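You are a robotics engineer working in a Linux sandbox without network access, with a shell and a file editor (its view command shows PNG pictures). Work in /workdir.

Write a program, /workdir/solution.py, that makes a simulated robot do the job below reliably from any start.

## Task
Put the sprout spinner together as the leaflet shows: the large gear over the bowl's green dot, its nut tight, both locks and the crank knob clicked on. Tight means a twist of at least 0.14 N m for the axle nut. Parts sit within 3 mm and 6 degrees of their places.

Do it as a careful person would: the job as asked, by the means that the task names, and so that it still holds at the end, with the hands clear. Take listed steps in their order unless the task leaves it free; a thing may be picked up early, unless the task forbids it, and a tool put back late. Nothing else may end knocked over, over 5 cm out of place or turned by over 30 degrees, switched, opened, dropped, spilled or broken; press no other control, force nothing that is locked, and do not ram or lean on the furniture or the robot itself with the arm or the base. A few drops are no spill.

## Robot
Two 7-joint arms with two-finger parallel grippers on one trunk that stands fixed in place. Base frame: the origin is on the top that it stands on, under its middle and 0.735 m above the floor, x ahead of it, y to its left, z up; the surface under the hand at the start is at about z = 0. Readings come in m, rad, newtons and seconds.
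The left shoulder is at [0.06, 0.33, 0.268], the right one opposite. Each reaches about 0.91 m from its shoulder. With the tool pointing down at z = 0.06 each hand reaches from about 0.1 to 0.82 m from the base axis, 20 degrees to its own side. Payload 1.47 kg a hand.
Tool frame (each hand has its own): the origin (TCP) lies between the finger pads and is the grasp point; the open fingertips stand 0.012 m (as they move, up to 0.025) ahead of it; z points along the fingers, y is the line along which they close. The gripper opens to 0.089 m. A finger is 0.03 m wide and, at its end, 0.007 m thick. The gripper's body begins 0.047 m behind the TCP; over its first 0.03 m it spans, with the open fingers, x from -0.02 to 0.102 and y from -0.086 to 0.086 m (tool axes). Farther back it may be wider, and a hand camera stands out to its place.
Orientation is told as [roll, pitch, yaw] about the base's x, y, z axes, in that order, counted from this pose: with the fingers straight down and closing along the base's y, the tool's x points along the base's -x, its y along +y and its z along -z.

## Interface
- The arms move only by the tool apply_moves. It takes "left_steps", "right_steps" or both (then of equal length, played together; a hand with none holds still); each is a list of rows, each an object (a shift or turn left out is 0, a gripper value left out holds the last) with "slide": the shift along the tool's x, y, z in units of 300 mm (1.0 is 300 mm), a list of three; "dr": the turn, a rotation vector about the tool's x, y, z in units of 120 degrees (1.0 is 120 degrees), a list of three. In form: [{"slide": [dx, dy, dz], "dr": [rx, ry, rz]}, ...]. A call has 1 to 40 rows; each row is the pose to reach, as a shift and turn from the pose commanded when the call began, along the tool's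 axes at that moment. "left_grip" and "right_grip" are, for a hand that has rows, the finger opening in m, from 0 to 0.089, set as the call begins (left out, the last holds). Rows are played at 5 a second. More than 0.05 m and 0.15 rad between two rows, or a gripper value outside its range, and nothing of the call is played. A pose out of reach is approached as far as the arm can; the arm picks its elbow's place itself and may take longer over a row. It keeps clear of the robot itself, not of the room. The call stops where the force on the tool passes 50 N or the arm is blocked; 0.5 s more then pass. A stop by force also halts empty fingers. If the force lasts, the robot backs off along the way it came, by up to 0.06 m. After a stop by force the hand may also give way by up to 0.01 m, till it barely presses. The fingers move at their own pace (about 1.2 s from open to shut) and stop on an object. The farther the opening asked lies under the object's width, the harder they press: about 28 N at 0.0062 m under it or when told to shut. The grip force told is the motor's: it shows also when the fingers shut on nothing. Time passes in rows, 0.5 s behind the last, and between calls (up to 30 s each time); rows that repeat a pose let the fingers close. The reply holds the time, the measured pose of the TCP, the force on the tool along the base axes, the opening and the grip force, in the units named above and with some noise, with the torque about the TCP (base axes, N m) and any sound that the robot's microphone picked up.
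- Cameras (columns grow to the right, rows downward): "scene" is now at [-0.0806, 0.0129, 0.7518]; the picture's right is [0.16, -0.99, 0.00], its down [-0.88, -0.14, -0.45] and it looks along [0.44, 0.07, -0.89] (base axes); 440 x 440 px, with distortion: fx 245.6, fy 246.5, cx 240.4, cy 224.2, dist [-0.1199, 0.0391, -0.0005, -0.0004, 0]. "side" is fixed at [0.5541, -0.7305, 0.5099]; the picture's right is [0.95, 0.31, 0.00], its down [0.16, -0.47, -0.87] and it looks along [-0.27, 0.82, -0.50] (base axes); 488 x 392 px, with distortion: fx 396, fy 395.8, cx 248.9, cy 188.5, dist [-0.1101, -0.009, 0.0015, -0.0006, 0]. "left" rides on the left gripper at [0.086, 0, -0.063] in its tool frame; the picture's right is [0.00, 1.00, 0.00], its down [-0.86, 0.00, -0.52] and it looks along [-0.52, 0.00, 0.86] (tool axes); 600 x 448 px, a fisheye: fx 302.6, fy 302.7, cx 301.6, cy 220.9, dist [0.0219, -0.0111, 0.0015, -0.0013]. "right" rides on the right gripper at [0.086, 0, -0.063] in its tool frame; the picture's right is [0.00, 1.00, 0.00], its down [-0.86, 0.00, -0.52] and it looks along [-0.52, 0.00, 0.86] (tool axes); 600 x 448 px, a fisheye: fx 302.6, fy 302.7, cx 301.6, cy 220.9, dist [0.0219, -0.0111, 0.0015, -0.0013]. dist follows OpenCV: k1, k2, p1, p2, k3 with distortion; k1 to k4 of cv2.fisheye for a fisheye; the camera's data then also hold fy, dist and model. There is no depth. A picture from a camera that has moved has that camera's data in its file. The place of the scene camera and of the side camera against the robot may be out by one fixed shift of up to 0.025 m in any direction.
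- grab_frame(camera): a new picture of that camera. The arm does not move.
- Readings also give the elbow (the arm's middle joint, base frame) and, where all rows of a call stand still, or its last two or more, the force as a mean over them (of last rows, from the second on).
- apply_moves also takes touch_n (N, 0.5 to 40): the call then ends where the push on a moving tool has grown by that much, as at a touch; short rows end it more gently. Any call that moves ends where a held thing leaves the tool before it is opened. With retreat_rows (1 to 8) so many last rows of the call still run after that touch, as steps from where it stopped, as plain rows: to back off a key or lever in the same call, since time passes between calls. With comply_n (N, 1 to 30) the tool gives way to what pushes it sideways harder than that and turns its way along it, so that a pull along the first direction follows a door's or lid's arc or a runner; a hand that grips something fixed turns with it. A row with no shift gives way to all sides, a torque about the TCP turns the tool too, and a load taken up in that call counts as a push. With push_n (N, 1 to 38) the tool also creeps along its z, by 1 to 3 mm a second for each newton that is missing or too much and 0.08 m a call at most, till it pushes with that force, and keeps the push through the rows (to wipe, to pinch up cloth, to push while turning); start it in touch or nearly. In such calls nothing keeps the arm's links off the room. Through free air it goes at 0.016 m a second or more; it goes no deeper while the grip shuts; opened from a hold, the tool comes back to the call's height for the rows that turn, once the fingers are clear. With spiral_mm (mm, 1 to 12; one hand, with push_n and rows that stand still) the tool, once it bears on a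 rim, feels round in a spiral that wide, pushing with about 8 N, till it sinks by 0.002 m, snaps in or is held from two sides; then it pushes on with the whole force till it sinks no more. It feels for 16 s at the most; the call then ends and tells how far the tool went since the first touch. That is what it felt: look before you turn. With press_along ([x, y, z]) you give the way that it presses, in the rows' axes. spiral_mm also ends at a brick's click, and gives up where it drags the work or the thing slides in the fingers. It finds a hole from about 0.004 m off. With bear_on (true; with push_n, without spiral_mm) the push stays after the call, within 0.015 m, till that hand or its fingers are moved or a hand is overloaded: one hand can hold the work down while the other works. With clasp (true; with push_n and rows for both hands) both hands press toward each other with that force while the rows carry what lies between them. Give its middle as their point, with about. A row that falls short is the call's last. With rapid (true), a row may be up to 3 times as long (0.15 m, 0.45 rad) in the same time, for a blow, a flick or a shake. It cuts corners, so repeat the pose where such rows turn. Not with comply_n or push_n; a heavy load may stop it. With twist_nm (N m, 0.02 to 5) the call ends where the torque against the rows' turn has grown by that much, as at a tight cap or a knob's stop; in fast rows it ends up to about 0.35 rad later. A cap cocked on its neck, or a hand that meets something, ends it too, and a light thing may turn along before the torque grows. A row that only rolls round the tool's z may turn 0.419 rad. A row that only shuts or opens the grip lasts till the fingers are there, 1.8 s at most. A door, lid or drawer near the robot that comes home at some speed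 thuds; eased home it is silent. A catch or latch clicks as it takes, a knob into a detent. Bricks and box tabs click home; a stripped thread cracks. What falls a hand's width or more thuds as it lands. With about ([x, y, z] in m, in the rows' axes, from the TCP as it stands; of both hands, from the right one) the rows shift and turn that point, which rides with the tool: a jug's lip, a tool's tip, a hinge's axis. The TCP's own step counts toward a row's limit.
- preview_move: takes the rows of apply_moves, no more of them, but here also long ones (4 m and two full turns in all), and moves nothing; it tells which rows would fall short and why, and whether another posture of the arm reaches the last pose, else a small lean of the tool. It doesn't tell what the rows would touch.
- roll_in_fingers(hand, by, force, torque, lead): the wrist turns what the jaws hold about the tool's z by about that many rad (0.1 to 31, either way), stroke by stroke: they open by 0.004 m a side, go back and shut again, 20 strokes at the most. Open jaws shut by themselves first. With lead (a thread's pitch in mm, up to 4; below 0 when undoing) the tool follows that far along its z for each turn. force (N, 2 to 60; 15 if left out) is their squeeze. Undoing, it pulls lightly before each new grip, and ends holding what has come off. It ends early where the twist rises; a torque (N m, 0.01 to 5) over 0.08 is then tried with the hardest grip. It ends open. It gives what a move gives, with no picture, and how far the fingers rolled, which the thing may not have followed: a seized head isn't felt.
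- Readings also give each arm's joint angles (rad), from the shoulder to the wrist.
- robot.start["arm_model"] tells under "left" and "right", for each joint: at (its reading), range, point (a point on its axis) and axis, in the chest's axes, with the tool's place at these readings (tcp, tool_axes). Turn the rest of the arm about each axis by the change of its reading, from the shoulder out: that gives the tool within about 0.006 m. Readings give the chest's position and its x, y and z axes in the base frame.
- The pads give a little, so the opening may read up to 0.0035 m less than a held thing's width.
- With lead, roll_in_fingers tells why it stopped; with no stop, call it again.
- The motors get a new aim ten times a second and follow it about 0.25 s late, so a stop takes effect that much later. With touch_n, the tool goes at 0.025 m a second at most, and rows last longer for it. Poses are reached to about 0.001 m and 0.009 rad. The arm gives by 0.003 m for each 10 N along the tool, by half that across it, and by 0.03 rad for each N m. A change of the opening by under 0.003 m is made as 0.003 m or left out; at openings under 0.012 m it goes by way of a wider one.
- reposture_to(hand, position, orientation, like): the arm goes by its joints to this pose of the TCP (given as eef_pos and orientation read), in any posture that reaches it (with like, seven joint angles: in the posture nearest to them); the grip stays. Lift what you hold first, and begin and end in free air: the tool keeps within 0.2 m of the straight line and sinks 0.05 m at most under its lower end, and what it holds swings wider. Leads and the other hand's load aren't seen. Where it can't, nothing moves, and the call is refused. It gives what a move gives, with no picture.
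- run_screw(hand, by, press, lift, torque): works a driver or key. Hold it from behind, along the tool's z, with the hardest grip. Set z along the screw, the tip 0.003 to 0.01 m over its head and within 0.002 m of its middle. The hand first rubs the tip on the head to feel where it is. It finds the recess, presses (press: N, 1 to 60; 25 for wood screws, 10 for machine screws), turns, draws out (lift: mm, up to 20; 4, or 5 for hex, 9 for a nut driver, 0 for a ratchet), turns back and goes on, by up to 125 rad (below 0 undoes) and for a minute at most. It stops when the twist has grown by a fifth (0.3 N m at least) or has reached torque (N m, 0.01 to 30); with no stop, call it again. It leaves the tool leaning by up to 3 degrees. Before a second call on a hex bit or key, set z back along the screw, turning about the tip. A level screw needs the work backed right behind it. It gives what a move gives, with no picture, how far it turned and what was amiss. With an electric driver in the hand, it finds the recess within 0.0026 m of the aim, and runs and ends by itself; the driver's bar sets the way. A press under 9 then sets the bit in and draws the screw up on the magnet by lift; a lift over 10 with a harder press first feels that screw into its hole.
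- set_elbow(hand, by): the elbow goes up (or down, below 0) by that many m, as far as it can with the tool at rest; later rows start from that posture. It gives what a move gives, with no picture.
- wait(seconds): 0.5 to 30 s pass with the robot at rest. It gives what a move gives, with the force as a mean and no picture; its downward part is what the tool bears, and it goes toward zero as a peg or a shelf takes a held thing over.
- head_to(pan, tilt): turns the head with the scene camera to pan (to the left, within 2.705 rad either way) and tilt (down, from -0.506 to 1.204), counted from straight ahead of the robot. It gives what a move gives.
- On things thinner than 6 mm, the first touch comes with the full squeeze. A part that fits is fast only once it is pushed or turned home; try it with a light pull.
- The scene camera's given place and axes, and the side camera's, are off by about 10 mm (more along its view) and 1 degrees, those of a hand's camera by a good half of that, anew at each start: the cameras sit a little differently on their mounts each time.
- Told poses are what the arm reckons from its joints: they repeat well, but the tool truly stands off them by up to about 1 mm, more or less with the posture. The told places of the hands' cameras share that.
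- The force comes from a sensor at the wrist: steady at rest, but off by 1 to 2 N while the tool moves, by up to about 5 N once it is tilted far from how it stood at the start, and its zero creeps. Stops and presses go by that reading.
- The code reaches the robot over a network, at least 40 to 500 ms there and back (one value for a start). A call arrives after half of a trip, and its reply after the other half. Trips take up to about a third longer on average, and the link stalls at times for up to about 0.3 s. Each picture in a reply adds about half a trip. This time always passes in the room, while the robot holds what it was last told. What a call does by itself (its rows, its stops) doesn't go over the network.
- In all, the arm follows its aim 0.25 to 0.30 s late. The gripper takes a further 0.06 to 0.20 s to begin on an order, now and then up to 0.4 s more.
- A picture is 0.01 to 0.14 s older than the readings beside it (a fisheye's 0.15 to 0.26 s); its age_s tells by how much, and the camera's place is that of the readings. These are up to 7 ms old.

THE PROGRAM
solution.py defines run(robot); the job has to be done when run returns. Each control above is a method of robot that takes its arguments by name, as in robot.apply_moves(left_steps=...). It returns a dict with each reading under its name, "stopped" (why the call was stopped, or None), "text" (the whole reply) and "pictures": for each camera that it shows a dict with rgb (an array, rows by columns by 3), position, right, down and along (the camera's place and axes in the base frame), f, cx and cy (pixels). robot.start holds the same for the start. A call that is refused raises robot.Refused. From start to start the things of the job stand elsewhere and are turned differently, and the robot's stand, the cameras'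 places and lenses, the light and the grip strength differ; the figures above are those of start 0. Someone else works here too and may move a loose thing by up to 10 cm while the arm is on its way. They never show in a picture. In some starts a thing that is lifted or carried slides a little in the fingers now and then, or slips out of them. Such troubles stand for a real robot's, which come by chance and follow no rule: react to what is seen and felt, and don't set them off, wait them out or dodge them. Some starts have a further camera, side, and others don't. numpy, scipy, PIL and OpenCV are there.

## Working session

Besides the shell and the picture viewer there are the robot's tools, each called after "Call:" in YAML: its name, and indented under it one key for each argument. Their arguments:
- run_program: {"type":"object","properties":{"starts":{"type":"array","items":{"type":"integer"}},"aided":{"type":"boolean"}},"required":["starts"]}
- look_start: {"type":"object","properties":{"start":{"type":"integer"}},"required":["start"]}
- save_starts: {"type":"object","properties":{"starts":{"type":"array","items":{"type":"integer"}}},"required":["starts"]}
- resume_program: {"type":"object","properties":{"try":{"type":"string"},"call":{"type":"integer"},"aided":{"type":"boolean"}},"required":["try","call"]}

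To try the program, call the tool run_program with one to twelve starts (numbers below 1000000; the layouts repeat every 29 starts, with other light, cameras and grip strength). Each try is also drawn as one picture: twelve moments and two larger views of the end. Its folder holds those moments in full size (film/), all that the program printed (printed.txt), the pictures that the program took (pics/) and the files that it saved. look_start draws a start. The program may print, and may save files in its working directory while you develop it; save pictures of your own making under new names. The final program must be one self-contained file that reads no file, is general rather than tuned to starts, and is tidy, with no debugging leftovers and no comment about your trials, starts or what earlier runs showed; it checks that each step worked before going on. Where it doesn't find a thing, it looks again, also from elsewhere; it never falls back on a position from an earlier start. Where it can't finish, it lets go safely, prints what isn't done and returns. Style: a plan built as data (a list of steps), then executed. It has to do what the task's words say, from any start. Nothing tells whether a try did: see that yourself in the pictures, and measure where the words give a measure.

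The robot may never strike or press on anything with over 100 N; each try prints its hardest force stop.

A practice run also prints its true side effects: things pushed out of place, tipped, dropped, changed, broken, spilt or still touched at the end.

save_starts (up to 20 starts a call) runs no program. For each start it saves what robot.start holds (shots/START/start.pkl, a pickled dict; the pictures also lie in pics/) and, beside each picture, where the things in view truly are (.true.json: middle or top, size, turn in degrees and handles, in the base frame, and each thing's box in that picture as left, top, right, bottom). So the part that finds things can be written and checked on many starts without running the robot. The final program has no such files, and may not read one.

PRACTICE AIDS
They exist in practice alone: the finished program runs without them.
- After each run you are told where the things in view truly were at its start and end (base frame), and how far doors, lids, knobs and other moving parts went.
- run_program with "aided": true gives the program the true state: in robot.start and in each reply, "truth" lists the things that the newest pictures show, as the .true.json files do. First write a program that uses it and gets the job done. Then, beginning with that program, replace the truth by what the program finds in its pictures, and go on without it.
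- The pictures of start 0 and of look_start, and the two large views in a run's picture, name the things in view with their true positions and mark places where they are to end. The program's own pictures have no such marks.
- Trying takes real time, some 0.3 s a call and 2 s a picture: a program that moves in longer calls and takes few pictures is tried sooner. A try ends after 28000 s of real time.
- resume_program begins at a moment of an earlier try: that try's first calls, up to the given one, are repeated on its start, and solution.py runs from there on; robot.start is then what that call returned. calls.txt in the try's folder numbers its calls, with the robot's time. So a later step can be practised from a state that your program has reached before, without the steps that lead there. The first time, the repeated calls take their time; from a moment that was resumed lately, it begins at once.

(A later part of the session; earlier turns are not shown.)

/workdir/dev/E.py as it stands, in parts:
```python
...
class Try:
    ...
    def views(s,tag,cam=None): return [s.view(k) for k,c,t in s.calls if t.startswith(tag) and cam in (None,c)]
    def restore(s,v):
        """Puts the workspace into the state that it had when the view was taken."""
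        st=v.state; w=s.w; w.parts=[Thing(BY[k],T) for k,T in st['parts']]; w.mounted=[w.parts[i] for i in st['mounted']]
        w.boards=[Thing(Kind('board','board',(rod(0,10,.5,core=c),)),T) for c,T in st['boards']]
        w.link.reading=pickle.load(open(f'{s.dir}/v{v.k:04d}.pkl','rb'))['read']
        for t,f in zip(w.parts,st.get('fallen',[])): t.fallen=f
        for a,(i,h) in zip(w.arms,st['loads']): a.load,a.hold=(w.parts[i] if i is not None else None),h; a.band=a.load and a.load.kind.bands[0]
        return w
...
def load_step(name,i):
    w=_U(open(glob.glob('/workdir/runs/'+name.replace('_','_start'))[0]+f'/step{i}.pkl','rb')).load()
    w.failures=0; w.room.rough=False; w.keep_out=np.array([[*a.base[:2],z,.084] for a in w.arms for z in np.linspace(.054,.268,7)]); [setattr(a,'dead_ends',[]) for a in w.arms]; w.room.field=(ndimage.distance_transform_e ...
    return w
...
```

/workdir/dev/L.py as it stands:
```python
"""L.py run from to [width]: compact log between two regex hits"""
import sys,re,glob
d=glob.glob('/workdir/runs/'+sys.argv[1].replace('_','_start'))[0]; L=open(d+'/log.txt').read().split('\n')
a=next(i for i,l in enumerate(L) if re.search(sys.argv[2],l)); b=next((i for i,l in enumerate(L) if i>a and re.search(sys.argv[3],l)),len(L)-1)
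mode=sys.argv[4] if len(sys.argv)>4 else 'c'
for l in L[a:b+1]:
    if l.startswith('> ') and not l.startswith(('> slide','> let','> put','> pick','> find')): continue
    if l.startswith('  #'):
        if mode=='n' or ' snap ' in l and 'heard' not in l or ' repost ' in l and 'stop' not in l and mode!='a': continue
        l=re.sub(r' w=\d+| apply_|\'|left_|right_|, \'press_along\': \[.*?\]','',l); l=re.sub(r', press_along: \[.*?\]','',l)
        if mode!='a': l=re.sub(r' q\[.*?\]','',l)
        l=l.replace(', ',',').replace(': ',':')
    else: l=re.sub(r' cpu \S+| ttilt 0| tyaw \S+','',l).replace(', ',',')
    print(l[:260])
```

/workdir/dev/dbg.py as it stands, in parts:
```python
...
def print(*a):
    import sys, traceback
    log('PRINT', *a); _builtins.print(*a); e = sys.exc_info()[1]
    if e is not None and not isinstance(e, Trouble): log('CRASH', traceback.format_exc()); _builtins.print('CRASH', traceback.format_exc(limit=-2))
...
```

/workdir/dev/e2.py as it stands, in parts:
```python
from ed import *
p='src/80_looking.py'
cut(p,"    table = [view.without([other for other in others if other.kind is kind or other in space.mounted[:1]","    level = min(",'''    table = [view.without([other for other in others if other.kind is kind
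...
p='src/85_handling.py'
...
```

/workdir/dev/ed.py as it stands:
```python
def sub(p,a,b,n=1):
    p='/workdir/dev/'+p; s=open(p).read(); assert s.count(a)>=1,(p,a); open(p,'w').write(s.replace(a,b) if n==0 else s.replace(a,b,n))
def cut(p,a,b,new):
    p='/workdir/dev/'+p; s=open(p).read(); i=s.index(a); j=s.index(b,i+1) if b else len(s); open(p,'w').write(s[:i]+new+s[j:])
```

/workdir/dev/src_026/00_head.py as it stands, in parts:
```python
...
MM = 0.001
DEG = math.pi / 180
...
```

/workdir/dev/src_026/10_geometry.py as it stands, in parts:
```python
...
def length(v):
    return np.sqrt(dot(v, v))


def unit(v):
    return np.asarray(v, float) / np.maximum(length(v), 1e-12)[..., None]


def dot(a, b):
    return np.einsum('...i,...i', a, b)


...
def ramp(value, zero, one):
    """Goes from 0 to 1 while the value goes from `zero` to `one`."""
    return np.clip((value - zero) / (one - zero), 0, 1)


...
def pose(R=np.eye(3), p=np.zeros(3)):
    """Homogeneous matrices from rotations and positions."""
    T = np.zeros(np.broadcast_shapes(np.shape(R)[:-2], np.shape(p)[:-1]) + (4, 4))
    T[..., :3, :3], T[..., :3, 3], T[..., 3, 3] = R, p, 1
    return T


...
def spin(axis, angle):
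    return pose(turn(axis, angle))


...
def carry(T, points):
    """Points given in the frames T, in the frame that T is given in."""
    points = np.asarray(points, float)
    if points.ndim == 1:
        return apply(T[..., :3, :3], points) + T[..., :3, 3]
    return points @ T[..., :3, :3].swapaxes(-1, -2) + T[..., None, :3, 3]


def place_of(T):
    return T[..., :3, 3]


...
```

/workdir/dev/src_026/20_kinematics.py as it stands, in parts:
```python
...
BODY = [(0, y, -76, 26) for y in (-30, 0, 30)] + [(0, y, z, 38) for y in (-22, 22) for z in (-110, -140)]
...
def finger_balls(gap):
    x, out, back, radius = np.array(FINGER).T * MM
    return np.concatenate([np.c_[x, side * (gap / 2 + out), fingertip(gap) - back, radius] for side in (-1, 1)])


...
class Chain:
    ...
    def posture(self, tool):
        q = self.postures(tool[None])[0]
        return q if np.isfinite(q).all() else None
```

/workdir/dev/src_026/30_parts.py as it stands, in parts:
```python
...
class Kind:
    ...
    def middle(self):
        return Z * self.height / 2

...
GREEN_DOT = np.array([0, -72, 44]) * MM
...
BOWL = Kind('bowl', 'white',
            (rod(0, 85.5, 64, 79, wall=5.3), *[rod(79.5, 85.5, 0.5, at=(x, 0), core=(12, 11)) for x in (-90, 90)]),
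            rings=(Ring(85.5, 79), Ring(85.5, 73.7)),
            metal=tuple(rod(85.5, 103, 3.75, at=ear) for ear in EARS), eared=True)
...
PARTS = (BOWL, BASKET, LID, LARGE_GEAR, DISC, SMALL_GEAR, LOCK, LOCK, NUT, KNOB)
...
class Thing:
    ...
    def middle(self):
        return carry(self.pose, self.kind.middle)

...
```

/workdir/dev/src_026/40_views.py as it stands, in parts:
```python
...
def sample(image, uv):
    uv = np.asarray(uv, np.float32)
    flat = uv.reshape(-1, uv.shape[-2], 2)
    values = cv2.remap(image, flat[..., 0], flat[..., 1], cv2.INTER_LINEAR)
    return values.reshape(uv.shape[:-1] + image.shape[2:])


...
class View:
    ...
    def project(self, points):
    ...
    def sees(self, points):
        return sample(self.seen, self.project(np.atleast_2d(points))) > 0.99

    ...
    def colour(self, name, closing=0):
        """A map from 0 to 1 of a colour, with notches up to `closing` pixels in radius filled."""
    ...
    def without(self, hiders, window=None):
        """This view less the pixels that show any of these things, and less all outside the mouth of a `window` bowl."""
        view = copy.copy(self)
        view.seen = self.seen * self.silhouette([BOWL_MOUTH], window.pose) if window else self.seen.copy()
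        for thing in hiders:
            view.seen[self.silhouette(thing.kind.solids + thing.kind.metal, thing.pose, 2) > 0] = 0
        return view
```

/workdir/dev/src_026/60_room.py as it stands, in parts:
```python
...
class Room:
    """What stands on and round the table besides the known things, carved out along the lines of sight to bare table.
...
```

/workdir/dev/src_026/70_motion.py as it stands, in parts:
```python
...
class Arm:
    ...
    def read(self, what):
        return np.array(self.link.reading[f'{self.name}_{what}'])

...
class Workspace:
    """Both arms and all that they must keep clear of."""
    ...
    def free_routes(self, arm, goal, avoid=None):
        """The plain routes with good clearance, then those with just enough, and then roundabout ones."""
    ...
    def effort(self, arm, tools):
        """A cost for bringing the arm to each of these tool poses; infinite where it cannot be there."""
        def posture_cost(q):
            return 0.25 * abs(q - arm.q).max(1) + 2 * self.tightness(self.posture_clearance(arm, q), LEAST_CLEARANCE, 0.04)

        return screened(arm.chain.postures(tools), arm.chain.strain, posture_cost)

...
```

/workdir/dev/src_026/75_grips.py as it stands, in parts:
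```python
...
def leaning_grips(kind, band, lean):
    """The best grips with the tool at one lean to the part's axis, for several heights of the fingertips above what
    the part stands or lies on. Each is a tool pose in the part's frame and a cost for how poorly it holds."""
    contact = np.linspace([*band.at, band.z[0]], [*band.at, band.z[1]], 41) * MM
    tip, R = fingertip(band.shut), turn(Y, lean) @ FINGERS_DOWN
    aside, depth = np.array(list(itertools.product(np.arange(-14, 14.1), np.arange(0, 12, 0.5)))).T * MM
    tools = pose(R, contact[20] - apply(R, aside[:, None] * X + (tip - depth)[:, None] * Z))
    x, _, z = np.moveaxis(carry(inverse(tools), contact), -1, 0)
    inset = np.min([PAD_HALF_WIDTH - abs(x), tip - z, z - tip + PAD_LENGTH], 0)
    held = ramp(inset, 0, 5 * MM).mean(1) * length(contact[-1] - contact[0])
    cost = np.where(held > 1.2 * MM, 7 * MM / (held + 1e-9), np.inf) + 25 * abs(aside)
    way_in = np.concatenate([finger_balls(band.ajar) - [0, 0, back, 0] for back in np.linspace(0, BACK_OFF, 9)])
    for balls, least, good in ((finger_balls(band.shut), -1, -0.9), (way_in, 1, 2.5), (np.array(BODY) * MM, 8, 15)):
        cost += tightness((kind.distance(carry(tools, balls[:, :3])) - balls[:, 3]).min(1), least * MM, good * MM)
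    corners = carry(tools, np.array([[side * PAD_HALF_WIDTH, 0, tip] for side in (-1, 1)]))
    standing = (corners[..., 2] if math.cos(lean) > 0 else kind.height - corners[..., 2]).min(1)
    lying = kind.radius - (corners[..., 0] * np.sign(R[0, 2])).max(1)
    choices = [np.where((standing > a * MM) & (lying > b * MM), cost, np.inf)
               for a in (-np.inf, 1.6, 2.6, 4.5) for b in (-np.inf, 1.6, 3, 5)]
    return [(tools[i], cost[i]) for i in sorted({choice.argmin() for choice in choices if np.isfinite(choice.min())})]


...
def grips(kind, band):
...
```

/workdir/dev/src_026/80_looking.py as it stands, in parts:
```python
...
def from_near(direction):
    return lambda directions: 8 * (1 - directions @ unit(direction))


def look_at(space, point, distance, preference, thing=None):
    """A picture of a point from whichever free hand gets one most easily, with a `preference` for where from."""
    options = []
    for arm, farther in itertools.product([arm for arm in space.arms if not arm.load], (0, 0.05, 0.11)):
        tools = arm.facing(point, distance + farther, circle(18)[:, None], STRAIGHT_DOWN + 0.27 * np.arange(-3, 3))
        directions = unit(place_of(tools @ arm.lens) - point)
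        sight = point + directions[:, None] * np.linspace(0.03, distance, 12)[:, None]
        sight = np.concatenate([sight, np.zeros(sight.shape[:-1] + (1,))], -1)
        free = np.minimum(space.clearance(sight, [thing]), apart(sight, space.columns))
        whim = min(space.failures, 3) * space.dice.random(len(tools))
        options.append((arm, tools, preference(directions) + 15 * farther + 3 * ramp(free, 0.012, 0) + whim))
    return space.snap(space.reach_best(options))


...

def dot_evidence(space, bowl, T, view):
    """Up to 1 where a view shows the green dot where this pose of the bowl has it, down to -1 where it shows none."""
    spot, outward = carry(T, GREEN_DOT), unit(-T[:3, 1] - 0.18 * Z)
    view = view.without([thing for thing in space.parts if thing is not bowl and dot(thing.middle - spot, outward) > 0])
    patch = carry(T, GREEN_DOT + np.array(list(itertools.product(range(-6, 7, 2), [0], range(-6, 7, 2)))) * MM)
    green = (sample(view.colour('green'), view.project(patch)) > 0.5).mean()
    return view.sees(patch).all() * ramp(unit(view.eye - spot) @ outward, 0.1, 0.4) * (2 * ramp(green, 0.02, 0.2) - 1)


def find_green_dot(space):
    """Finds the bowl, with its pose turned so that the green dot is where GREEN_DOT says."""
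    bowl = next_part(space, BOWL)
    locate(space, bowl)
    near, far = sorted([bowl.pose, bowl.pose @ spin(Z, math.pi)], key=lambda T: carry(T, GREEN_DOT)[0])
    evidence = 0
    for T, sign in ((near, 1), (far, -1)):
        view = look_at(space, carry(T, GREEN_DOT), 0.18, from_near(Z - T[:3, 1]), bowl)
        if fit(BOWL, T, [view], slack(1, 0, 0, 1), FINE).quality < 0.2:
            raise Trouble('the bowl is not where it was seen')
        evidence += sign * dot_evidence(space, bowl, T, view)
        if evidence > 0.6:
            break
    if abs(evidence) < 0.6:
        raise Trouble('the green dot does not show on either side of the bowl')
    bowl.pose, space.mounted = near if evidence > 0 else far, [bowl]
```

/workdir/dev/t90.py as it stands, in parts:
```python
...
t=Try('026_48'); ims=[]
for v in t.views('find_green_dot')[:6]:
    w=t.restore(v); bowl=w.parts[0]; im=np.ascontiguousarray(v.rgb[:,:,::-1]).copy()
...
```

View /workdir/view/m.png

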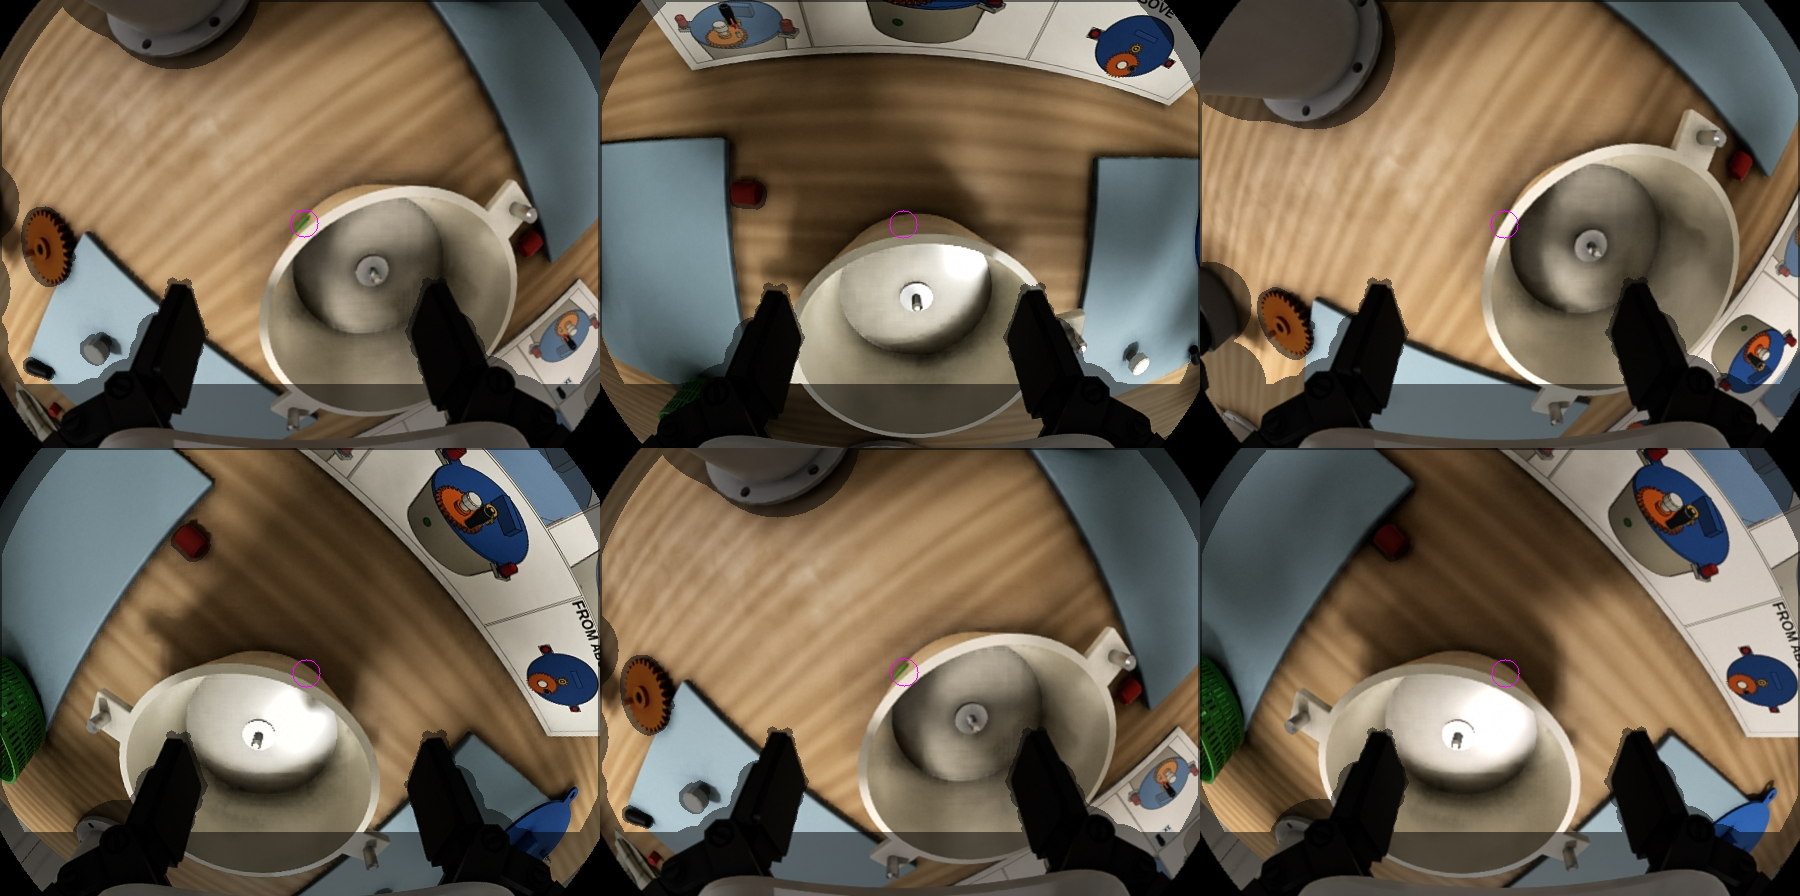

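```bash
cd /workdir/dev; cat > t91.py <<'E'
from E import *
for d in sorted(glob.glob('/workdir/runs/02[346]_start*')):
    name=os.path.basename(d).replace('_start','_'); t=Try(name); out=[]
    vs=t.views('find_green_dot')
    if not vs: continue
    w=t.restore(vs[0]); bowl=next(p for p in w.parts if p.kind is BOWL)
    near,far=sorted([bowl.pose,bowl.pose@spin(Z,math.pi)],key=lambda T:carry(T,GREEN_DOT)[0])
    def ev(T,v):
        spot=carry(T,GREEN_DOT); return f"{unit(v.eye-spot)@unit(-T[:3,1]-.18*Z):.2f}:{float(dot_evidence(w,bowl,T,v)):.1f}"
    print(name,len(vs),vs[0].cam,ev(near,vs[0]),'| survey near',*[f'{float(dot_evidence(w,bowl,near,v)):.1f}' for v in t.survey],'far',*[f'{float(dot_evidence(w,bowl,far,v)):.1f}' for v in t.survey])
E
python t91.py 2>&1 | cut -c1-200
```

```text
023_10 1 left 0.34:0.8 | survey near -0.0 -0.0 -0.0 -0.0 -0.0 far -0.0 -0.0 -0.0 -0.0 -0.0
023_11 1 right 0.59:1.0 | survey near -0.0 -0.0 -0.0 -0.0 -0.0 far -0.0 -0.0 -0.0 -0.0 -0.0
023_16 1 right 0.35:0.8 | survey near -0.0 -0.0 -0.0 -0.0 -0.0 far -0.0 -0.0 -0.0 -0.0 -0.0
023_17 1 left 0.41:1.0 | survey near -0.0 -0.0 -0.0 -0.0 -0.0 far -0.0 -0.0 -0.0 -0.0 -0.0
023_18 1 left 0.34:0.8 | survey near -0.0 -0.0 -0.0 -0.0 -0.0 far -0.0 -0.0 -0.0 -0.0 -0.0
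023_2 1 left 0.59:1.0 | survey near -0.0 -0.0 -0.0 -0.0 -0.0 far -0.0 -0.0 -0.0 -0.0 -0.0
023_22 1 left 0.35:0.8 | survey near -0.0 -0.0 -0.0 -0.0 -0.0 far -0.0 -0.0 -0.0 -0.0 -0.0
023_23 1 left 0.35:0.8 | survey near -0.0 -0.0 -0.0 -0.0 -0.0 far -0.0 -0.0 -0.0 -0.0 -0.0
023_27 1 left 0.60:1.0 | survey near -0.0 -0.0 -0.0 -0.0 -0.0 far -0.0 -0.0 -0.0 -0.0 -0.0
023_5 1 left 0.34:0.8 | survey near -0.0 -0.0 -0.0 -0.0 -0.0 far -0.0 -0.0 -0.0 -0.0 -0.0
023_6 1 right 0.59:1.0 | survey near -0.2 -0.0 -0.0 -0.0 -0.0 far -0.0 -0.0 -0.0 -0.0 -0.0
023_9 1 left 0.34:0.8 | survey near -0.0 -0.0 -0.0 -0.0 -0.0 far -0.0 -0.0 -0.0 -0.0 -0.0
024_13 1 left 0.34:0.8 | survey near -0.0 -0.0 -0.0 -0.0 -0.0 far -0.0 -0.0 -0.0 -0.0 -0.0
024_14 1 left 0.35:0.8 | survey near -0.0 -0.0 -0.0 -0.0 -0.0 far -0.0 -0.0 -0.0 -0.0 -0.0
024_16 1 right 0.35:0.8 | survey near -0.0 -0.0 -0.0 -0.0 -0.0 far -0.0 -0.0 -0.0 -0.0 -0.0
024_18 1 left 0.34:0.8 | survey near -0.0 -0.0 -0.0 -0.0 -0.0 far -0.0 -0.0 -0.0 -0.0 -0.0
024_2 1 left 0.59:1.0 | survey near -0.0 -0.0 -0.0 -0.0 -0.0 far -0.0 -0.0 -0.0 -0.0 -0.0
024_22 1 left 0.36:0.9 | survey near -0.0 -0.0 -0.0 -0.0 -0.0 far -0.0 -0.0 -0.0 -0.0 -0.0
024_23 2 left 0.09:0.0 | survey near -0.0 -0.0 -0.0 -0.0 -0.0 far -0.0 -0.0 -0.0 -0.0 -0.0
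024_27 1 left 0.60:1.0 | survey near -0.0 -0.0 -0.0 -0.0 -0.0 far -0.0 -0.0 -0.0 -0.0 -0.0
024_5 2 left 0.09:0.0 | survey near -0.0 -0.0 -0.0 -0.0 -0.0 far -0.0 -0.0 -0.0 -0.0 -0.0
024_6 1 left 0.58:1.0 | survey near -0.0 -0.0 -0.0 -0.0 -0.0 far -0.0 -0.0 -0.0 -0.0 -0.0
024_8 1 left 0.35:0.8 | survey near -0.0 -0.0 -0.0 -0.0 -0.0 far -0.0 -0.0 -0.0 -0.0 -0.0
024_9 1 left 0.34:0.8 | survey near -0.0 -0.0 -0.0 -0.0 -0.0 far -0.0 -0.0 -0.0 -0.0 -0.0
026_15 1 left 0.35:0.8 | survey near -0.0 -0.0 -0.0 -0.0 -0.0 far -0.0 -0.0 -0.0 -0.0 -0.0
026_20 1 left 0.36:0.9 | survey near -0.0 -0.0 -0.0 -0.0 -0.0 far -0.0 -0.0 -0.0 -0.0 -0.0
026_21 1 left 0.55:1.0 | survey near -0.0 -0.0 -0.0 -0.0 -0.0 far -0.0 -0.0 -0.0 -0.0 -0.0
026_24 1 right 0.37:0.9 | survey near -0.0 -0.0 -0.0 -0.0 -0.0 far -0.0 -0.0 -0.0 -0.0 -0.0
026_25 2 left 0.04:0.0 | survey near -0.0 -0.0 -0.0 -0.0 -0.0 far -0.0 -0.0 -0.0 -0.0 -0.0
026_29 1 right 0.33:0.8 | survey near -0.0 -0.0 -0.0 -0.0 -0.0 far -0.0 -0.0 -0.0 -0.0 -0.0
026_30 1 left 0.37:0.9 | survey near -0.0 -0.0 -0.0 -0.0 -0.0 far -0.0 -0.0 -0.0 -0.0 -0.0
026_32 1 left 0.36:0.9 | survey near -0.0 -0.0 -0.0 -0.0 -0.0 far -0.0 -0.0 -0.0 -0.0 -0.0
026_33 1 left 0.36:0.9 | survey near -0.0 -0.0 -0.0 -0.0 -0.0 far -0.0 -0.0 -0.0 -0.0 -0.0
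026_36 1 left 0.59:1.0 | survey near -0.0 -0.0 -0.0 -0.0 -0.0 far -0.0 -0.0 -0.0 -0.0 -0.0
026_41 2 left 0.05:0.0 | survey near -0.0 -0.0 -0.0 -0.0 -0.0 far -0.0 -0.0 -0.0 -0.0 -0.0
026_48 20 left 0.02:0.0 | survey near -0.0 -0.0 -0.0 -0.0 -0.0 far -0.0 -0.0 -0.0 -0.0 -0.0
```

```bash
cd /workdir/dev; cat > t92.py <<'E'
from E import *
G=globals()
def world(name):
    try: return load_step(name,3)
    except FileNotFoundError:
        t=Try(name); v=t.views('find_green_dot')[0]; w=t.restore(v); w.room=Room(t.survey,w.parts+w.boards,Room(t.survey,[])); return w
res=[]
def reach_best(self,options,then=None):
    ch=[(a,tl,c+self.effort(a,tl)) for a,tl,c in options]
    for _ in range(4):
        a,tl,c=min(ch,key=lambda x:x[2].min()); i=c.argmin()
        if not np.isfinite(c[i]): break
        goal=a.chain.posture(tl[i])
        if next(self.free_routes(a,goal),None) is not None: return (a,tl[i],c[i])
        c[i]=np.inf
    return None
Workspace.reach_best=reach_best; Workspace.snap=lambda s,x:x
for name in sys.argv[1:]:
    w=world(name); bowl=next(p for p in w.parts if p.kind is BOWL); out=[]
    for T in sorted([bowl.pose,bowl.pose@spin(Z,math.pi)],key=lambda T:carry(T,GREEN_DOT)[0]):
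        spot=carry(T,GREEN_DOT); o=unit(-T[:3,1]-.18*Z)
        for dist in (.18,.24):
            r=look_at(w,spot,dist,lambda d:20*ramp(d@o,.6,.1),bowl)
            if r: e=place_of(r[1]@r[0].lens); out.append(f'{r[0].name[0]} f{unit(e-spot)@o:.2f} d{length(e-spot):.2f} c{r[2]:.1f}')
            else: out.append('none')
    print(name,bowl.middle[:2].round(2),' | '.join(out))
E
python t92.py 026_48 026_41 026_25 024_23 024_5 026_29 026_24 024_6 024_18 024_9 023_10 026_15 2>&1 | cut -c1-200
```

```text
026_48 [0.34 0.3 ] r f0.58 d0.18 c3.6 | l f0.49 d0.35 c8.8 | l f0.28 d0.18 c14.6 | l f-0.49 d0.24 c20.1
026_41 [0.29 0.31] l f-0.47 d0.18 c20.5 | l f0.24 d0.35 c16.3 | l f0.43 d0.18 c7.6 | l f0.36 d0.24 c11.4
026_25 [0.28 0.35] l f-0.84 d0.23 c20.9 | l f0.29 d0.35 c16.3 | l f0.46 d0.18 c6.6 | l f0.46 d0.24 c7.3
024_23 [ 0.25 -0.18] r f0.54 d0.23 c5.4 | r f0.54 d0.24 c4.4 | r f0.59 d0.18 c0.4 | r f0.56 d0.24 c3.2
024_5 [ 0.26 -0.22] r f0.39 d0.23 c11.2 | r f0.53 d0.35 c6.6 | r f0.59 d0.18 c1.1 | r f0.46 d0.24 c6.9
026_29 [0.29 0.07] r f0.59 d0.18 c2.5 | l f0.59 d0.24 c2.3 | l f0.52 d0.18 c4.9 | l f0.38 d0.24 c10.4
026_24 [ 0.27 -0.03] r f0.58 d0.18 c4.3 | l f0.50 d0.24 c6.9 | l f0.58 d0.18 c2.6 | l f0.35 d0.24 c10.8
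024_6 [ 0.34 -0.02] l f0.59 d0.18 c0.7 | l f0.59 d0.24 c0.7 | r f0.51 d0.18 c5.3 | r f0.36 d0.24 c11.1
024_18 [ 0.31 -0.09] l f0.59 d0.18 c1.1 | r f0.59 d0.24 c2.0 | r f0.40 d0.18 c9.8 | r f0.36 d0.35 c12.4
024_9 [ 0.29 -0.23] l f0.46 d0.18 c7.5 | r f0.57 d0.35 c5.0 | r f0.57 d0.18 c3.5 | r f0.46 d0.24 c8.0
023_10 [ 0.29 -0.09] r f0.59 d0.18 c1.9 | r f0.58 d0.24 c2.5 | r f0.58 d0.18 c2.6 | r f0.49 d0.24 c5.2
026_15 [ 0.28 -0.09] r f0.59 d0.18 c1.4 | r f0.54 d0.24 c4.0 | r f0.45 d0.18 c7.2 | r f0.45 d0.24 c8.1
```

```bash
cd /workdir/dev; cat > e1.py <<'E'
from ed import *
p='src/80_looking.py'
sub(p,"[arm for arm in space.arms if not arm.load], (0, 0.05, 0.11)):","[arm for arm in space.arms if not arm.load], (0, 0.05, 0.11, 0.17)):")
sub(p,'''def look_at(space''','''def facing_wall(outward):
    return lambda directions: 20 * ramp(directions @ outward, 0.55, 0.05)


def look_at(space''')
cut(p,"def dot_evidence","def find_green_dot",'''def dot_place(T):
    """Where a pose of the bowl has the green dot, and the way that its wall faces there."""
    return carry(T, GREEN_DOT), unit(-T[:3, 1] - 0.18 * Z)


def dot_evidence(space, bowl, T, view):
    """Up to 1 where a view shows the green dot where this pose of the bowl has it, down to -1 where it shows none."""
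    spot, outward = dot_place(T)
    view = view.without([thing for thing in space.parts if thing is not bowl and dot(thing.middle - spot, outward) > 0])
    patch = carry(T, GREEN_DOT + np.array(list(itertools.product(range(-6, 7, 2), [0], range(-6, 7, 2)))) * MM)
    green = ramp((sample(view.colour('green'), view.project(patch)) > 0.5).mean(), 0.02, 0.2)
    facing = unit(view.eye - spot) @ outward
    return view.sees(patch).all() * (green * ramp(facing, 0, 0.1) - (1 - green) * ramp(facing, 0.1, 0.4))


''')
sub(p,'''        view = look_at(space, carry(T, GREEN_DOT), 0.18, from_near(Z - T[:3, 1]), bowl)
''','''        spot, outward = dot_place(T)
        view = look_at(space, spot, 0.18, facing_wall(outward), bowl)
''')
E
python e1.py; sed -i 's/for dist in (.18,.24)/for dist in (.18,)/; s/lambda d:20\*ramp(d@o,.6,.1)/facing_wall(o)/' t92.py; python t92.py 026_48 026_41 026_25 024_23 024_5 026_29 2>&1 | cut -c1-200
for s in 29 36 15; do grep -n -B14 "TROUBLE the fingers did not" ../runs/026_start$s/log.txt | grep -v "^--" | cut -c1-210 | grep -v "> " | tail -12; grep -A14 "TROUBLE the fingers did not" ../runs/026_start$s/log.txt | grep "< locate\|best_nearby cpu" | cut -c1-200| head -2; echo; done
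```

```text
026_48 [0.34 0.3 ] r f0.58 d0.18 c2.8 | l f0.28 d0.18 c12.6
026_41 [0.29 0.31] l f0.24 d0.35 c15.2 | l f0.43 d0.18 c5.6
026_25 [0.28 0.35] l f0.29 d0.35 c15.2 | l f0.46 d0.18 c4.6
024_23 [ 0.25 -0.18] r f0.54 d0.23 c3.4 | r f0.59 d0.18 c0.1
024_5 [ 0.26 -0.22] r f0.53 d0.35 c5.5 | r f0.56 d0.18 c0.3
026_29 [0.29 0.07] r f0.57 d0.18 c1.5 | l f0.52 d0.18 c2.9
371-< best_nearby cpu 0.5 q 0.63 small gear mid[302.8, 230.0, 9.5] tilt 0.0 yaw 20.5 ERR[-1.2, 0.0, -0.5] ttilt 0 tyaw 129.0
372-< locate cpu 1.2 small gear mid[302.8, 230.0, 9.5] tilt 0.0 yaw 20.5 ERR[-1.2, 0.0, -0.5] ttilt 0 tyaw 129.0
374-< next_move cpu 2.5 right a15 u5 d4.5 t15 SEAT
376-  #217 t=481.9 w=716 apply_ {'right_steps': 1, 'right_grip': 0.0308} p[309.2, 241.9, 81.5] F[0.4, -0.2, -0.6] M[0.01, 0.08, -0.03] gap 31.3 q[1.13, 0.96, 0.03, 0.99, 0.0, 1.47, 0.11]
377-  #218 t=486.2 w=721 repost {'hand': 'right'} p[324.7, 244.6, 94.7] F[0.5, 0.0, -0.5] M[-0.02, 0.09, -0.02] gap 31.0 q[1.09, 0.94, 0.01, 0.99, 0.12, 1.45, -2.68]
378-  #219 snap right pick_up
379-  #220 t=490.4 w=728 apply_ {'right_steps': 12, 'touch_n': 6} p[313.1, 238.6, 44.9] F[0.6, -0.3, -0.3] M[0.03, 0.1, -0.02] gap 31.3 q[1.09, 0.94, 0.02, 1.14, 0.11, 1.3, -2.68]
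380-  #221 t=493.0 w=730 apply_ {'right_steps': 8, 'touch_n': 6} p[310.6, 236.8, 32.3] F[0.7, -0.2, -0.5] M[0.03, 0.13, -0.03] gap 31.3 q[1.1, 0.94, 0.02, 1.18, 0.1, 1.26, -2.68]
381-  #222 t=494.4 w=731 apply_ {'right_steps': 2} p[309.8, 236.3, 32.3] F[0.7, 0.0, -0.8] M[-0.03, 0.13, -0.02] gap 31.3 q[1.09, 0.94, 0.03, 1.17, 0.11, 1.26, -2.68]
382-  #223 t=495.9 w=733 apply_ {'right_steps': 2} p[311.0, 236.3, 32.1] F[0.6, -0.4, -0.8] M[0.05, 0.11, -0.03] gap 31.3 q[1.09, 0.94, 0.03, 1.17, 0.11, 1.26, -2.68]
383-  #224 t=497.6 w=735 apply_ {'right_steps': 1, 'right_grip': 0.0} p[310.9, 236.3, 32.2] F[0.5, -0.2, -0.3] M[0.03, 0.08, -0.02] gap 23.8 q[1.09, 0.94, 0.03, 1.17, 0.11, 1.26, -2.68]
384:< pick_up TROUBLE the fingers did not shut on the small gear as they should
< best_nearby cpu 0.3 q 0.59 small gear mid[302.8, 229.1, 9.5] tilt 0.0 yaw 20.7 ERR[-1.2, -0.9, -0.5] ttilt 0 tyaw 128.0

254-< best_nearby cpu 0.4 q 0.78 lock mid[224.2, -409.8, 20.0] tilt 0.0 yaw -33.6 ERR[0.2, 0.2, -0.0] ttilt 0 tyaw 174.0
256-< locate cpu 0.9 lock mid[224.2, -409.8, 20.0] tilt 0.0 yaw -33.6 ERR[0.2, 0.2, -0.0] ttilt 0 tyaw 174.0
258-< next_move cpu 2.0 right a-30 u10 d4.5 t30 SEAT
260-  #146 t=270.3 w=398 apply_ {'right_steps': 1, 'right_grip': 0.03} p[233.9, -417.7, 89.2] F[-0.1, -0.7, 0.3] M[0.1, -0.03, -0.04] gap 29.4 q[-0.5, -0.53, -0.02, 2.93, 0.05, 1.0, 0.15]
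261-  #147 t=271.7 w=399 repost {'hand': 'right'} p[257.1, -421.0, 98.6] F[-0.4, -0.6, 0.6] M[0.06, -0.11, -0.08] gap 29.4 q[-0.42, -0.18, 0.02, 2.64, -0.04, 1.21, -0.05]
262-  #148 snap right pick_up
263-  #149 t=275.1 w=405 apply_ {'right_steps': 12, 'touch_n': 6} p[230.5, -412.5, 52.4] F[-0.3, -0.4, 0.4] M[0.04, -0.07, -0.05] gap 29.4 q[-0.42, -0.14, 0.01, 2.77, -0.04, 1.03, -0.05]
264-  #150 t=277.3 w=408 apply_ {'right_steps': 7, 'touch_n': 6} p[226.1, -410.7, 41.6] F[-0.1, -0.8, 0.8] M[0.08, -0.08, -0.08] gap 29.4 q[-0.42, -0.11, 0.01, 2.79, -0.05, 0.99, -0.04]
265-  #151 t=278.4 w=409 apply_ {'right_steps': 2} p[225.5, -409.8, 41.7] F[-0.1, -0.7, 0.2] M[0.09, -0.03, -0.08] gap 29.4 q[-0.42, -0.11, 0.01, 2.79, -0.04, 0.99, -0.05]
266-  #152 t=279.6 w=410 apply_ {'right_steps': 2} p[226.1, -410.9, 42.4] F[-0.3, -0.7, 0.4] M[0.08, -0.08, -0.08] gap 29.4 q[-0.42, -0.11, 0.01, 2.79, -0.05, 0.99, -0.05]
267-  #153 t=281.1 w=411 apply_ {'right_steps': 1, 'right_grip': 0.0} p[226.1, -410.8, 42.4] F[-0.3, -0.7, 0.2] M[0.08, -0.08, -0.08] gap 0.0 q[-0.42, -0.11, 0.01, 2.79, -0.05, 0.99, -0.05]
268:< pick_up TROUBLE the fingers did not shut on the lock as they should
< best_nearby cpu 0.4 q 0.61 lock mid[173.1, -422.0, 20.0] tilt 0.0 yaw -24.2 ERR[0.1, -1.0, -0.0] ttilt 0 tyaw -155.0

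209-< best_nearby cpu 0.6 q 0.60 lid mid[367.8, -364.6, 24.5] tilt 0.0 yaw -5.8 ERR[-0.2, -0.6, 0.5] ttilt 0 tyaw -6.0
210-< locate cpu 1.6 lid mid[367.8, -364.6, 24.5] tilt 0.0 yaw -5.8 ERR[-0.2, -0.6, 0.5] ttilt 0 tyaw -6.0
212-< next_move cpu 2.0 right a0 u0 d11.0 t0 SEAT
214-  #122 t=232.5 w=351 apply_ {'right_steps': 1, 'right_grip': 0.024} p[412.5, -366.6, 122.1] F[-0.3, -0.4, -0.2] M[0.06, -0.04, -0.03] gap 23.8 q[-0.1, -0.02, 0.01, 2.36, -0.03, 1.08, -0.08]
215-  #123 t=234.0 w=352 repost {'hand': 'right'} p[371.7, -332.3, 106.4] F[0.0, 0.0, -0.3] M[-0.01, -0.01, -0.01] gap 23.8 q[-0.01, -0.34, 0.0, 2.77, 0.0, 0.71, 0.09]
216-  #124 snap right pick_up
217-  #125 t=237.7 w=358 apply_ {'right_steps': 12, 'touch_n': 6} p[371.7, -332.3, 54.4] F[-0.2, 0.1, -0.2] M[-0.01, -0.04, -0.01] gap 23.8 q[-0.01, -0.16, 0.0, 2.8, 0.01, 0.51, 0.09]
218-  #126 t=240.1 w=360 apply_ {'right_steps': 8, 'touch_n': 6} p[372.4, -332.3, 41.0] F[0.0, 0.2, -0.4] M[-0.04, 0.0, 0.0] gap 23.8 q[-0.01, -0.1, 0.0, 2.8, 0.01, 0.45, 0.09]
219-  #127 t=241.4 w=362 apply_ {'right_steps': 2} p[371.1, -332.3, 42.0] F[0.0, -0.3, -0.3] M[0.04, -0.01, -0.01] gap 23.8 q[-0.01, -0.12, 0.01, 2.81, 0.01, 0.44, 0.09]
220-  #128 t=242.6 w=364 apply_ {'right_steps': 2} p[372.7, -332.4, 42.2] F[-0.2, 0.0, -0.5] M[-0.01, -0.03, -0.01] gap 23.8 q[-0.01, -0.11, 0.0, 2.8, 0.01, 0.46, 0.09]
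221-  #129 t=244.1 w=365 apply_ {'right_steps': 1, 'right_grip': 0.0} p[372.6, -332.4, 42.1] F[-0.5, -0.1, -0.6] M[0.0, -0.07, -0.01] gap 0.0 q[-0.01, -0.11, 0.0, 2.8, 0.01, 0.46, 0.09]
222:< pick_up TROUBLE the fingers did not shut on the lid as they should
< best_nearby cpu 0.6 q 0.66 lid mid[312.4, -418.6, 24.5] tilt 0.0 yaw -5.1 ERR[0.4, 0.4, 0.5] ttilt 0 tyaw -5.0
```

```bash
cd /workdir/dev; cat > t93.py <<'E'
exec(open('/workdir/dev/S.py').read())
for k in dict.fromkeys(PARTS):
    for b in k.bands:
        T,c=grips(k,b); o={}
        for g,x in zip(T,c):
            a=round(math.atan2(-(g[:3,2]@np.cross(g[:3,1],Z)),-g[2,2])/DEG)
            if 0<=a<=180: o[a]=min(o.get(a,99),x)
        print(k.name[:5],len(T),' '.join(f'{a}:{x:.1f}' for a,x in sorted(o.items())))
E
python t93.py; cat > e1.py <<'E'
from ed import *
sub('src/75_grips.py',"""    for balls, least, good in ((finger_balls(band.shut), -1, -0.9), (way_in, 1, 2.5), (np.array(BODY) * MM, 8, 15)):
""","""    closing = finger_balls(band.shut + 2.4 * MM)
    for balls, least, good in ((closing, 0.3, 1.1), (way_in, 1, 2.5), (np.array(BODY) * MM, 8, 15)):
""")
E
python e1.py; echo; python t93.py
```

```text
baske 9 0:0.6 7:0.8 15:0.9 23:1.0 30:1.0
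lid 30 0:0.4 7:0.4 15:0.4 23:0.5 30:0.5 38:0.6 45:0.6 52:0.6
large 105 0:0.9 7:0.9 15:0.9 23:0.9 30:0.9 38:0.9 45:0.9 52:0.9 128:0.9 135:0.9 142:0.9 150:0.9 158:0.9 165:0.9 172:0.9 180:0.9
drive 15 0:0.3 7:0.3 15:0.3 23:0.3 30:0.3 38:0.3 45:0.3 52:0.4
small 59 0:0.9 15:0.9 30:1.3 45:1.6 60:1.6 75:1.3 90:1.3 105:1.3 120:1.5 135:2.0
small 205 0:3.9 15:3.9 30:3.9 45:3.9 60:3.9 75:3.9 90:3.9 105:3.9 120:3.9 135:3.9 150:3.9 165:3.9
lock 218 0:0.4 15:0.4 30:0.4 45:0.4 60:0.4 75:0.4 90:0.4 105:0.4 120:0.4 135:0.4 150:0.4 165:0.4
nut 245 0:0.6 15:0.6 30:0.6 45:0.6 60:0.6 75:0.6 90:0.6 105:0.6 120:0.6 135:0.6 150:0.6 165:0.6
knob 157 0:0.5 15:0.5 30:0.5 45:0.5 60:0.5 75:0.5 90:0.5 105:0.5 120:0.5 135:0.5 150:0.5 165:0.5
knob 86 15:4.0 30:3.8 45:3.7 60:3.7 75:3.7 90:3.7 105:3.7 120:3.7 135:3.7 150:3.7 165:3.7

baske 9 0:0.6 7:0.8 15:0.9 23:1.0 30:1.0
lid 30 0:0.4 7:0.4 15:0.4 23:0.5 30:0.5 38:0.6 45:0.6 52:0.6
large 105 0:0.9 7:0.9 15:0.9 23:0.9 30:0.9 38:0.9 45:0.9 52:0.9 128:0.9 135:0.9 142:0.9 150:0.9 158:0.9 165:0.9 172:0.9 180:0.9
drive 15 0:0.3 7:0.3 15:0.3 23:0.3 30:0.3 38:0.4 45:0.4 52:0.5
small 43 0:1.0 15:1.3 30:1.6 45:1.6 60:1.6 75:1.5 90:1.3 105:1.3 120:1.7 135:2.9
small 205 0:3.9 15:3.9 30:3.9 45:3.9 60:3.9 75:3.9 90:3.9 105:3.9 120:3.9 135:3.9 150:3.9 165:3.9
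lock 218 0:0.4 15:0.4 30:0.4 45:0.4 60:0.4 75:0.4 90:0.4 105:0.4 120:0.4 135:0.4 150:0.4 165:0.4
nut 245 0:0.6 15:0.6 30:0.6 45:0.6 60:0.6 75:0.6 90:0.6 105:0.6 120:0.6 135:0.6 150:0.6 165:0.6
knob 157 0:0.5 15:0.5 30:0.5 45:0.5 60:0.5 75:0.5 90:0.5 105:0.5 120:0.5 135:0.5 150:0.5 165:0.5
knob 88 15:4.3 30:3.9 45:3.8 60:3.7 75:3.8 90:3.8 105:3.8 120:3.8 135:3.7 150:3.7 165:3.7
```

```bash
cd /workdir; python dev/U.py 026_21 2>&1 | cut -c1-420 | tail -5; python dev/U.py 026_24 11 | cut -c1-700; python dev/U.py 026_41 7 | cut -c1-700
```

```text
sgear 21 90s L(0.1 -0.2 -0.5) L a-15 u-5 d4.5 t15 H.46/.49(0.5 0.7 -0.4) S.63/.78(1.4 0.9 -0.2) on -0.5[0.5 -0.1] I.59(-0.5 0.3 -0.5)
lgear 21 273s L(-1.3 0.5 -0.3) R a-30 u13 d1.5 t25 thud@? ~ the large gear slipped out of the fingers !!the large gear slipped out of the fingers L(-1.6 0.8 -0.5) R a-22 u12 d1.0 t23 !!the fingers met something on their way to the large gear L(-1.4 0.2 -0.5) R a22 u-12 d1.0 t23 ~ the large gear slipped out of the fingers !!the large gear slipped out of the fingers PHOTOGRAP RECOGNISE L(-0.8 0.8 -0.9) R a135 u11 d3.5 
nut 21 207s L(-0.5 0.5 -0.0) R a-0 u0 d11.5 t0 H.43/.57(0.1 0.5 -0.7) S.53/.68(-0.6 -1.0 -0.1) on -0.7[0.6 0.4]
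knob 21 262s P-112.8/-113.0 RECOGNISE RECOGNISE RECOGNISE !!the knob is lost: it is not where it was seen PHOTOGRAP P-112.7/-113.0 RECOGNISE L(-0.3 -0.6 -0.5) !!no grip on the knob leads to its seat P-112.7/-113.0 RECOGNISE L(0.0 0.5 -0.5) L a75 u7 d2.5 t18 RELAY90 H.47/.48(-0.5 -0.2 -0.1) L(-1.2 0.6 0.5) R a-75 u-3 d3.5 t15 H.65/.40(0.0 -0.5 -0.1) S.43/.29(-0.7 2.3 0.5) SPIRAL on -0.1[-0.4 -0.6] snap@14
end 21 3s 
knob 24 135s P-11.1/-11.0 L(-0.4 0.4 0.5) R a75 u3 d3.5 t15 ~ reposture_to was refused: it found no way there;  ~ reposture_to was refused: it found no way there;  ~ reposture_to was refused: it found no way there;  ~ reposture_to was refused: it found no way there;  !!no arm gets to where it is needed H.28/.46(0.4 0.8 -0.1) P-10.8/-11.0 L(-0.1 0.1 0.5) R a-60 u-8 d1.0 t30 H.00/.00(1.6 0.3 -1.1) S.62/.18(0.1 -1.2 0.3) SPIRAL on -0.9[-0.4 -0.3] snap@17
lock2 41 130s L(-1.1 -1.2 -0.3) !!no grip on the lock leads to its seat L(-1.5 -1.9 -1.2) L a-90 u11 d4.0 t3 RELAY90 H.54/.60(-0.1 -1.1 -0.8) L(-2.0 -0.0 0.0) L a-45 u-8 d1.0 t45 H.00/.00(-1.1 -0.4 -1.1) S.60/.44(-1.2 -0.8 0.6) SPIRAL on -1.0[-1.9 0.4] snap@13
```

```bash
cd /workdir; python dev/L.py 026_21 "STEP 9" "STEP 10" n | cut -c1-230 | head -90
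```

```text
=== STEP 9 large gear onto the axle call 247 t=500
< best_nearby q 0.56 large gear mid[163.3,-442.6,12.4] tilt 9.6 yaw -91.7 ERR[-1.3,0.4,-0.1] ttilt 9
< best_nearby q 0.56 large gear mid[163.3,-442.5,12.3] tilt 9.1 yaw -91.7 ERR[-1.3,0.5,-0.3] ttilt 9
< locate large gear mid[163.3,-442.5,12.3] tilt 9.1 yaw -91.7 ERR[-1.3,0.5,-0.3] ttilt 9
< next_move right a-30 u13 d1.5 t25 SEAT
> pick_up large gear right
< pick_up q 0.68 seen 0.75 large gear mid[163.1,-441.8,62.0] tilt 9.2 yaw -91.6 ERR[-1.4,1.2,49.5] ttilt 9
< travel TROUBLE the large gear slipped out of the fingers
< carry_to TROUBLE the large gear slipped out of the fingers
PRINT large gear onto the axle: the large gear slipped out of the fingers
> let_go right
< best_nearby q 0.41 large gear mid[144.0,-459.8,7.0] tilt 0.0 yaw -80.0 ERR[-2.0,1.2,-0.5]
< best_nearby q 0.58 large gear mid[144.4,-460.2,7.0] tilt 0.0 yaw -80.0 ERR[-1.6,0.8,-0.5]
< locate large gear mid[144.4,-460.2,7.0] tilt 0.0 yaw -80.0 ERR[-1.6,0.8,-0.5]
< next_move right a-22 u12 d1.0 t23 SEAT
> pick_up large gear right
< pick_up TROUBLE the fingers met something on their way to the large gear
PRINT large gear onto the axle: the fingers met something on their way to the large gear
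< best_nearby q 0.27 large gear mid[144.6,-460.8,7.0] tilt 0.0 yaw -80.0 ERR[-1.4,0.2,-0.5]
< best_nearby q 0.57 large gear mid[144.6,-460.8,7.0] tilt 0.0 yaw -80.0 ERR[-1.4,0.2,-0.5]
< locate large gear mid[144.6,-460.8,7.0] tilt 0.0 yaw -80.0 ERR[-1.4,0.2,-0.5]
< next_move right a22 u-12 d1.0 t23 SEAT
> pick_up large gear right
< pick_up q 0.56 seen 1.00 large gear mid[144.3,-460.9,56.7] tilt 0.3 yaw -80.0 ERR[-1.6,0.1,49.2]
< travel TROUBLE the large gear slipped out of the fingers
< carry_to TROUBLE the large gear slipped out of the fingers
PRINT large gear onto the axle: the large gear slipped out of the fingers
> let_go right
< chart_table 
     bowl mid[341.9,-114.1,42.8] tilt 0.0 yaw -79.6 ERR[0.9,0.9,-0.5]
     basket mid[341.9,-114.1,40.0] tilt 0.0 yaw -75.4 ERR[0.9,0.9,0.0]
     lid mid[341.9,-114.1,100.1] tilt 0.0 yaw -80.0 ERR[-0.1,0.9,0.1]
     drive disc mid[341.9,-114.1,74.0] tilt 0.0 yaw -110.3 ERR[-0.1,0.9,0.0]
     small gear mid[341.9,-114.1,99.5] tilt 0.0 yaw 12.6 ERR[-0.1,0.9,-0.5]
     lock mid[325.8,-23.5,100.5] tilt 0.0 yaw -64.8 ERR[0.8,0.5,-0.5]
     lock mid[357.9,-204.7,100.5] tilt 0.0 yaw -16.2 ERR[0.9,0.3,-0.5]
     nut mid[251.9,-471.3,23.0] tilt 0.0 yaw -4.9 ERR[-1.1,0.7,-0.0]
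     knob mid[232.0,-267.6,9.5] tilt 90.0 yaw 151.0 ERR[-0.0,-0.6,-0.5] ttilt 90
     large gear mid[167.6,-217.8,14.0] tilt 180.0 yaw 180.0 ERR[-0.4,0.2,4.5] ttilt 168
< best_nearby q 0.67 large gear mid[167.4,-217.9,9.3] tilt 168.5 yaw -56.5 ERR[-1.0,0.7,-0.1] ttilt 168
< best_nearby q 0.36 large gear mid[167.5,-217.9,8.5] tilt 167.7 yaw 13.1 ERR[-0.8,0.8,-0.9] ttilt 168
< locate large gear mid[167.5,-217.9,8.5] tilt 167.7 yaw 13.1 ERR[-0.8,0.8,-0.9] ttilt 168
< next_move right a135 u11 d3.5 t33 RELAY72 [0.43,-0.387,0.045]
> pick_up large gear right
< pick_up q 0.44 seen 0.84 large gear mid[169.0,-217.8,59.1] tilt 167.1 yaw 10.1 ERR[0.7,0.9,49.6] ttilt 168
> put_down right
< check_hold q 0.22 seen 0.82 far 0.23 change [-0.0,0.0,0.0,-0.0,-0.0,0.0] large gear mid[430.4,-379.9,97.0] tilt 71.9 yaw -13.1 ERR[-0.6,-0.5,0.1] ttilt 73
> let_go right
< best_nearby q 0.65 large gear mid[430.3,-415.8,17.0] tilt 0.0 yaw -76.6 ERR[-0.7,0.2,-0.5]
< best_nearby q 0.62 large gear mid[430.3,-415.9,17.0] tilt 0.0 yaw -76.6 ERR[-0.7,0.1,-0.5]
< locate large gear mid[430.3,-415.9,17.0] tilt 0.0 yaw -76.6 ERR[-0.7,0.1,-0.5]
< next_move right a-0 u-0 d2.0 t0 SEAT
> pick_up large gear right
< pick_up q 0.64 seen 1.00 large gear mid[430.4,-416.7,66.5] tilt 0.4 yaw -76.6 ERR[-0.6,-0.7,49.0]
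< check_hold q 0.24 seen 0.74 far 0.18 change [0.0,-0.0,0.0,0.0,-0.0,-0.0] large gear mid[294.6,-122.9,142.0] tilt 0.0 yaw -112.8 ERR[0.6,0.1,1.5] ttilt 2
< check_spinner True q 0.66 seen 0.58 lid mid[340.7,-115.6,99.8] tilt 0.0 yaw -79.7 ERR[-1.3,-0.6,-0.2]
> slide_on large gear right
< slide_on True short 2.9 off [0.7,0.0]
> let_go right
   refine q 0.63 seen 1.00 large gear mid[293.6,-123.5,96.6] tilt 0.1 yaw -112.8 ERR[-0.4,-0.5,-0.9]
< inspect large gear mid[293.8,-123.7,97.0] tilt 0.0 yaw -112.8 ERR[-0.2,-0.7,-0.5]
=== STEP 10 screw the nut tight call 367 t=773
```

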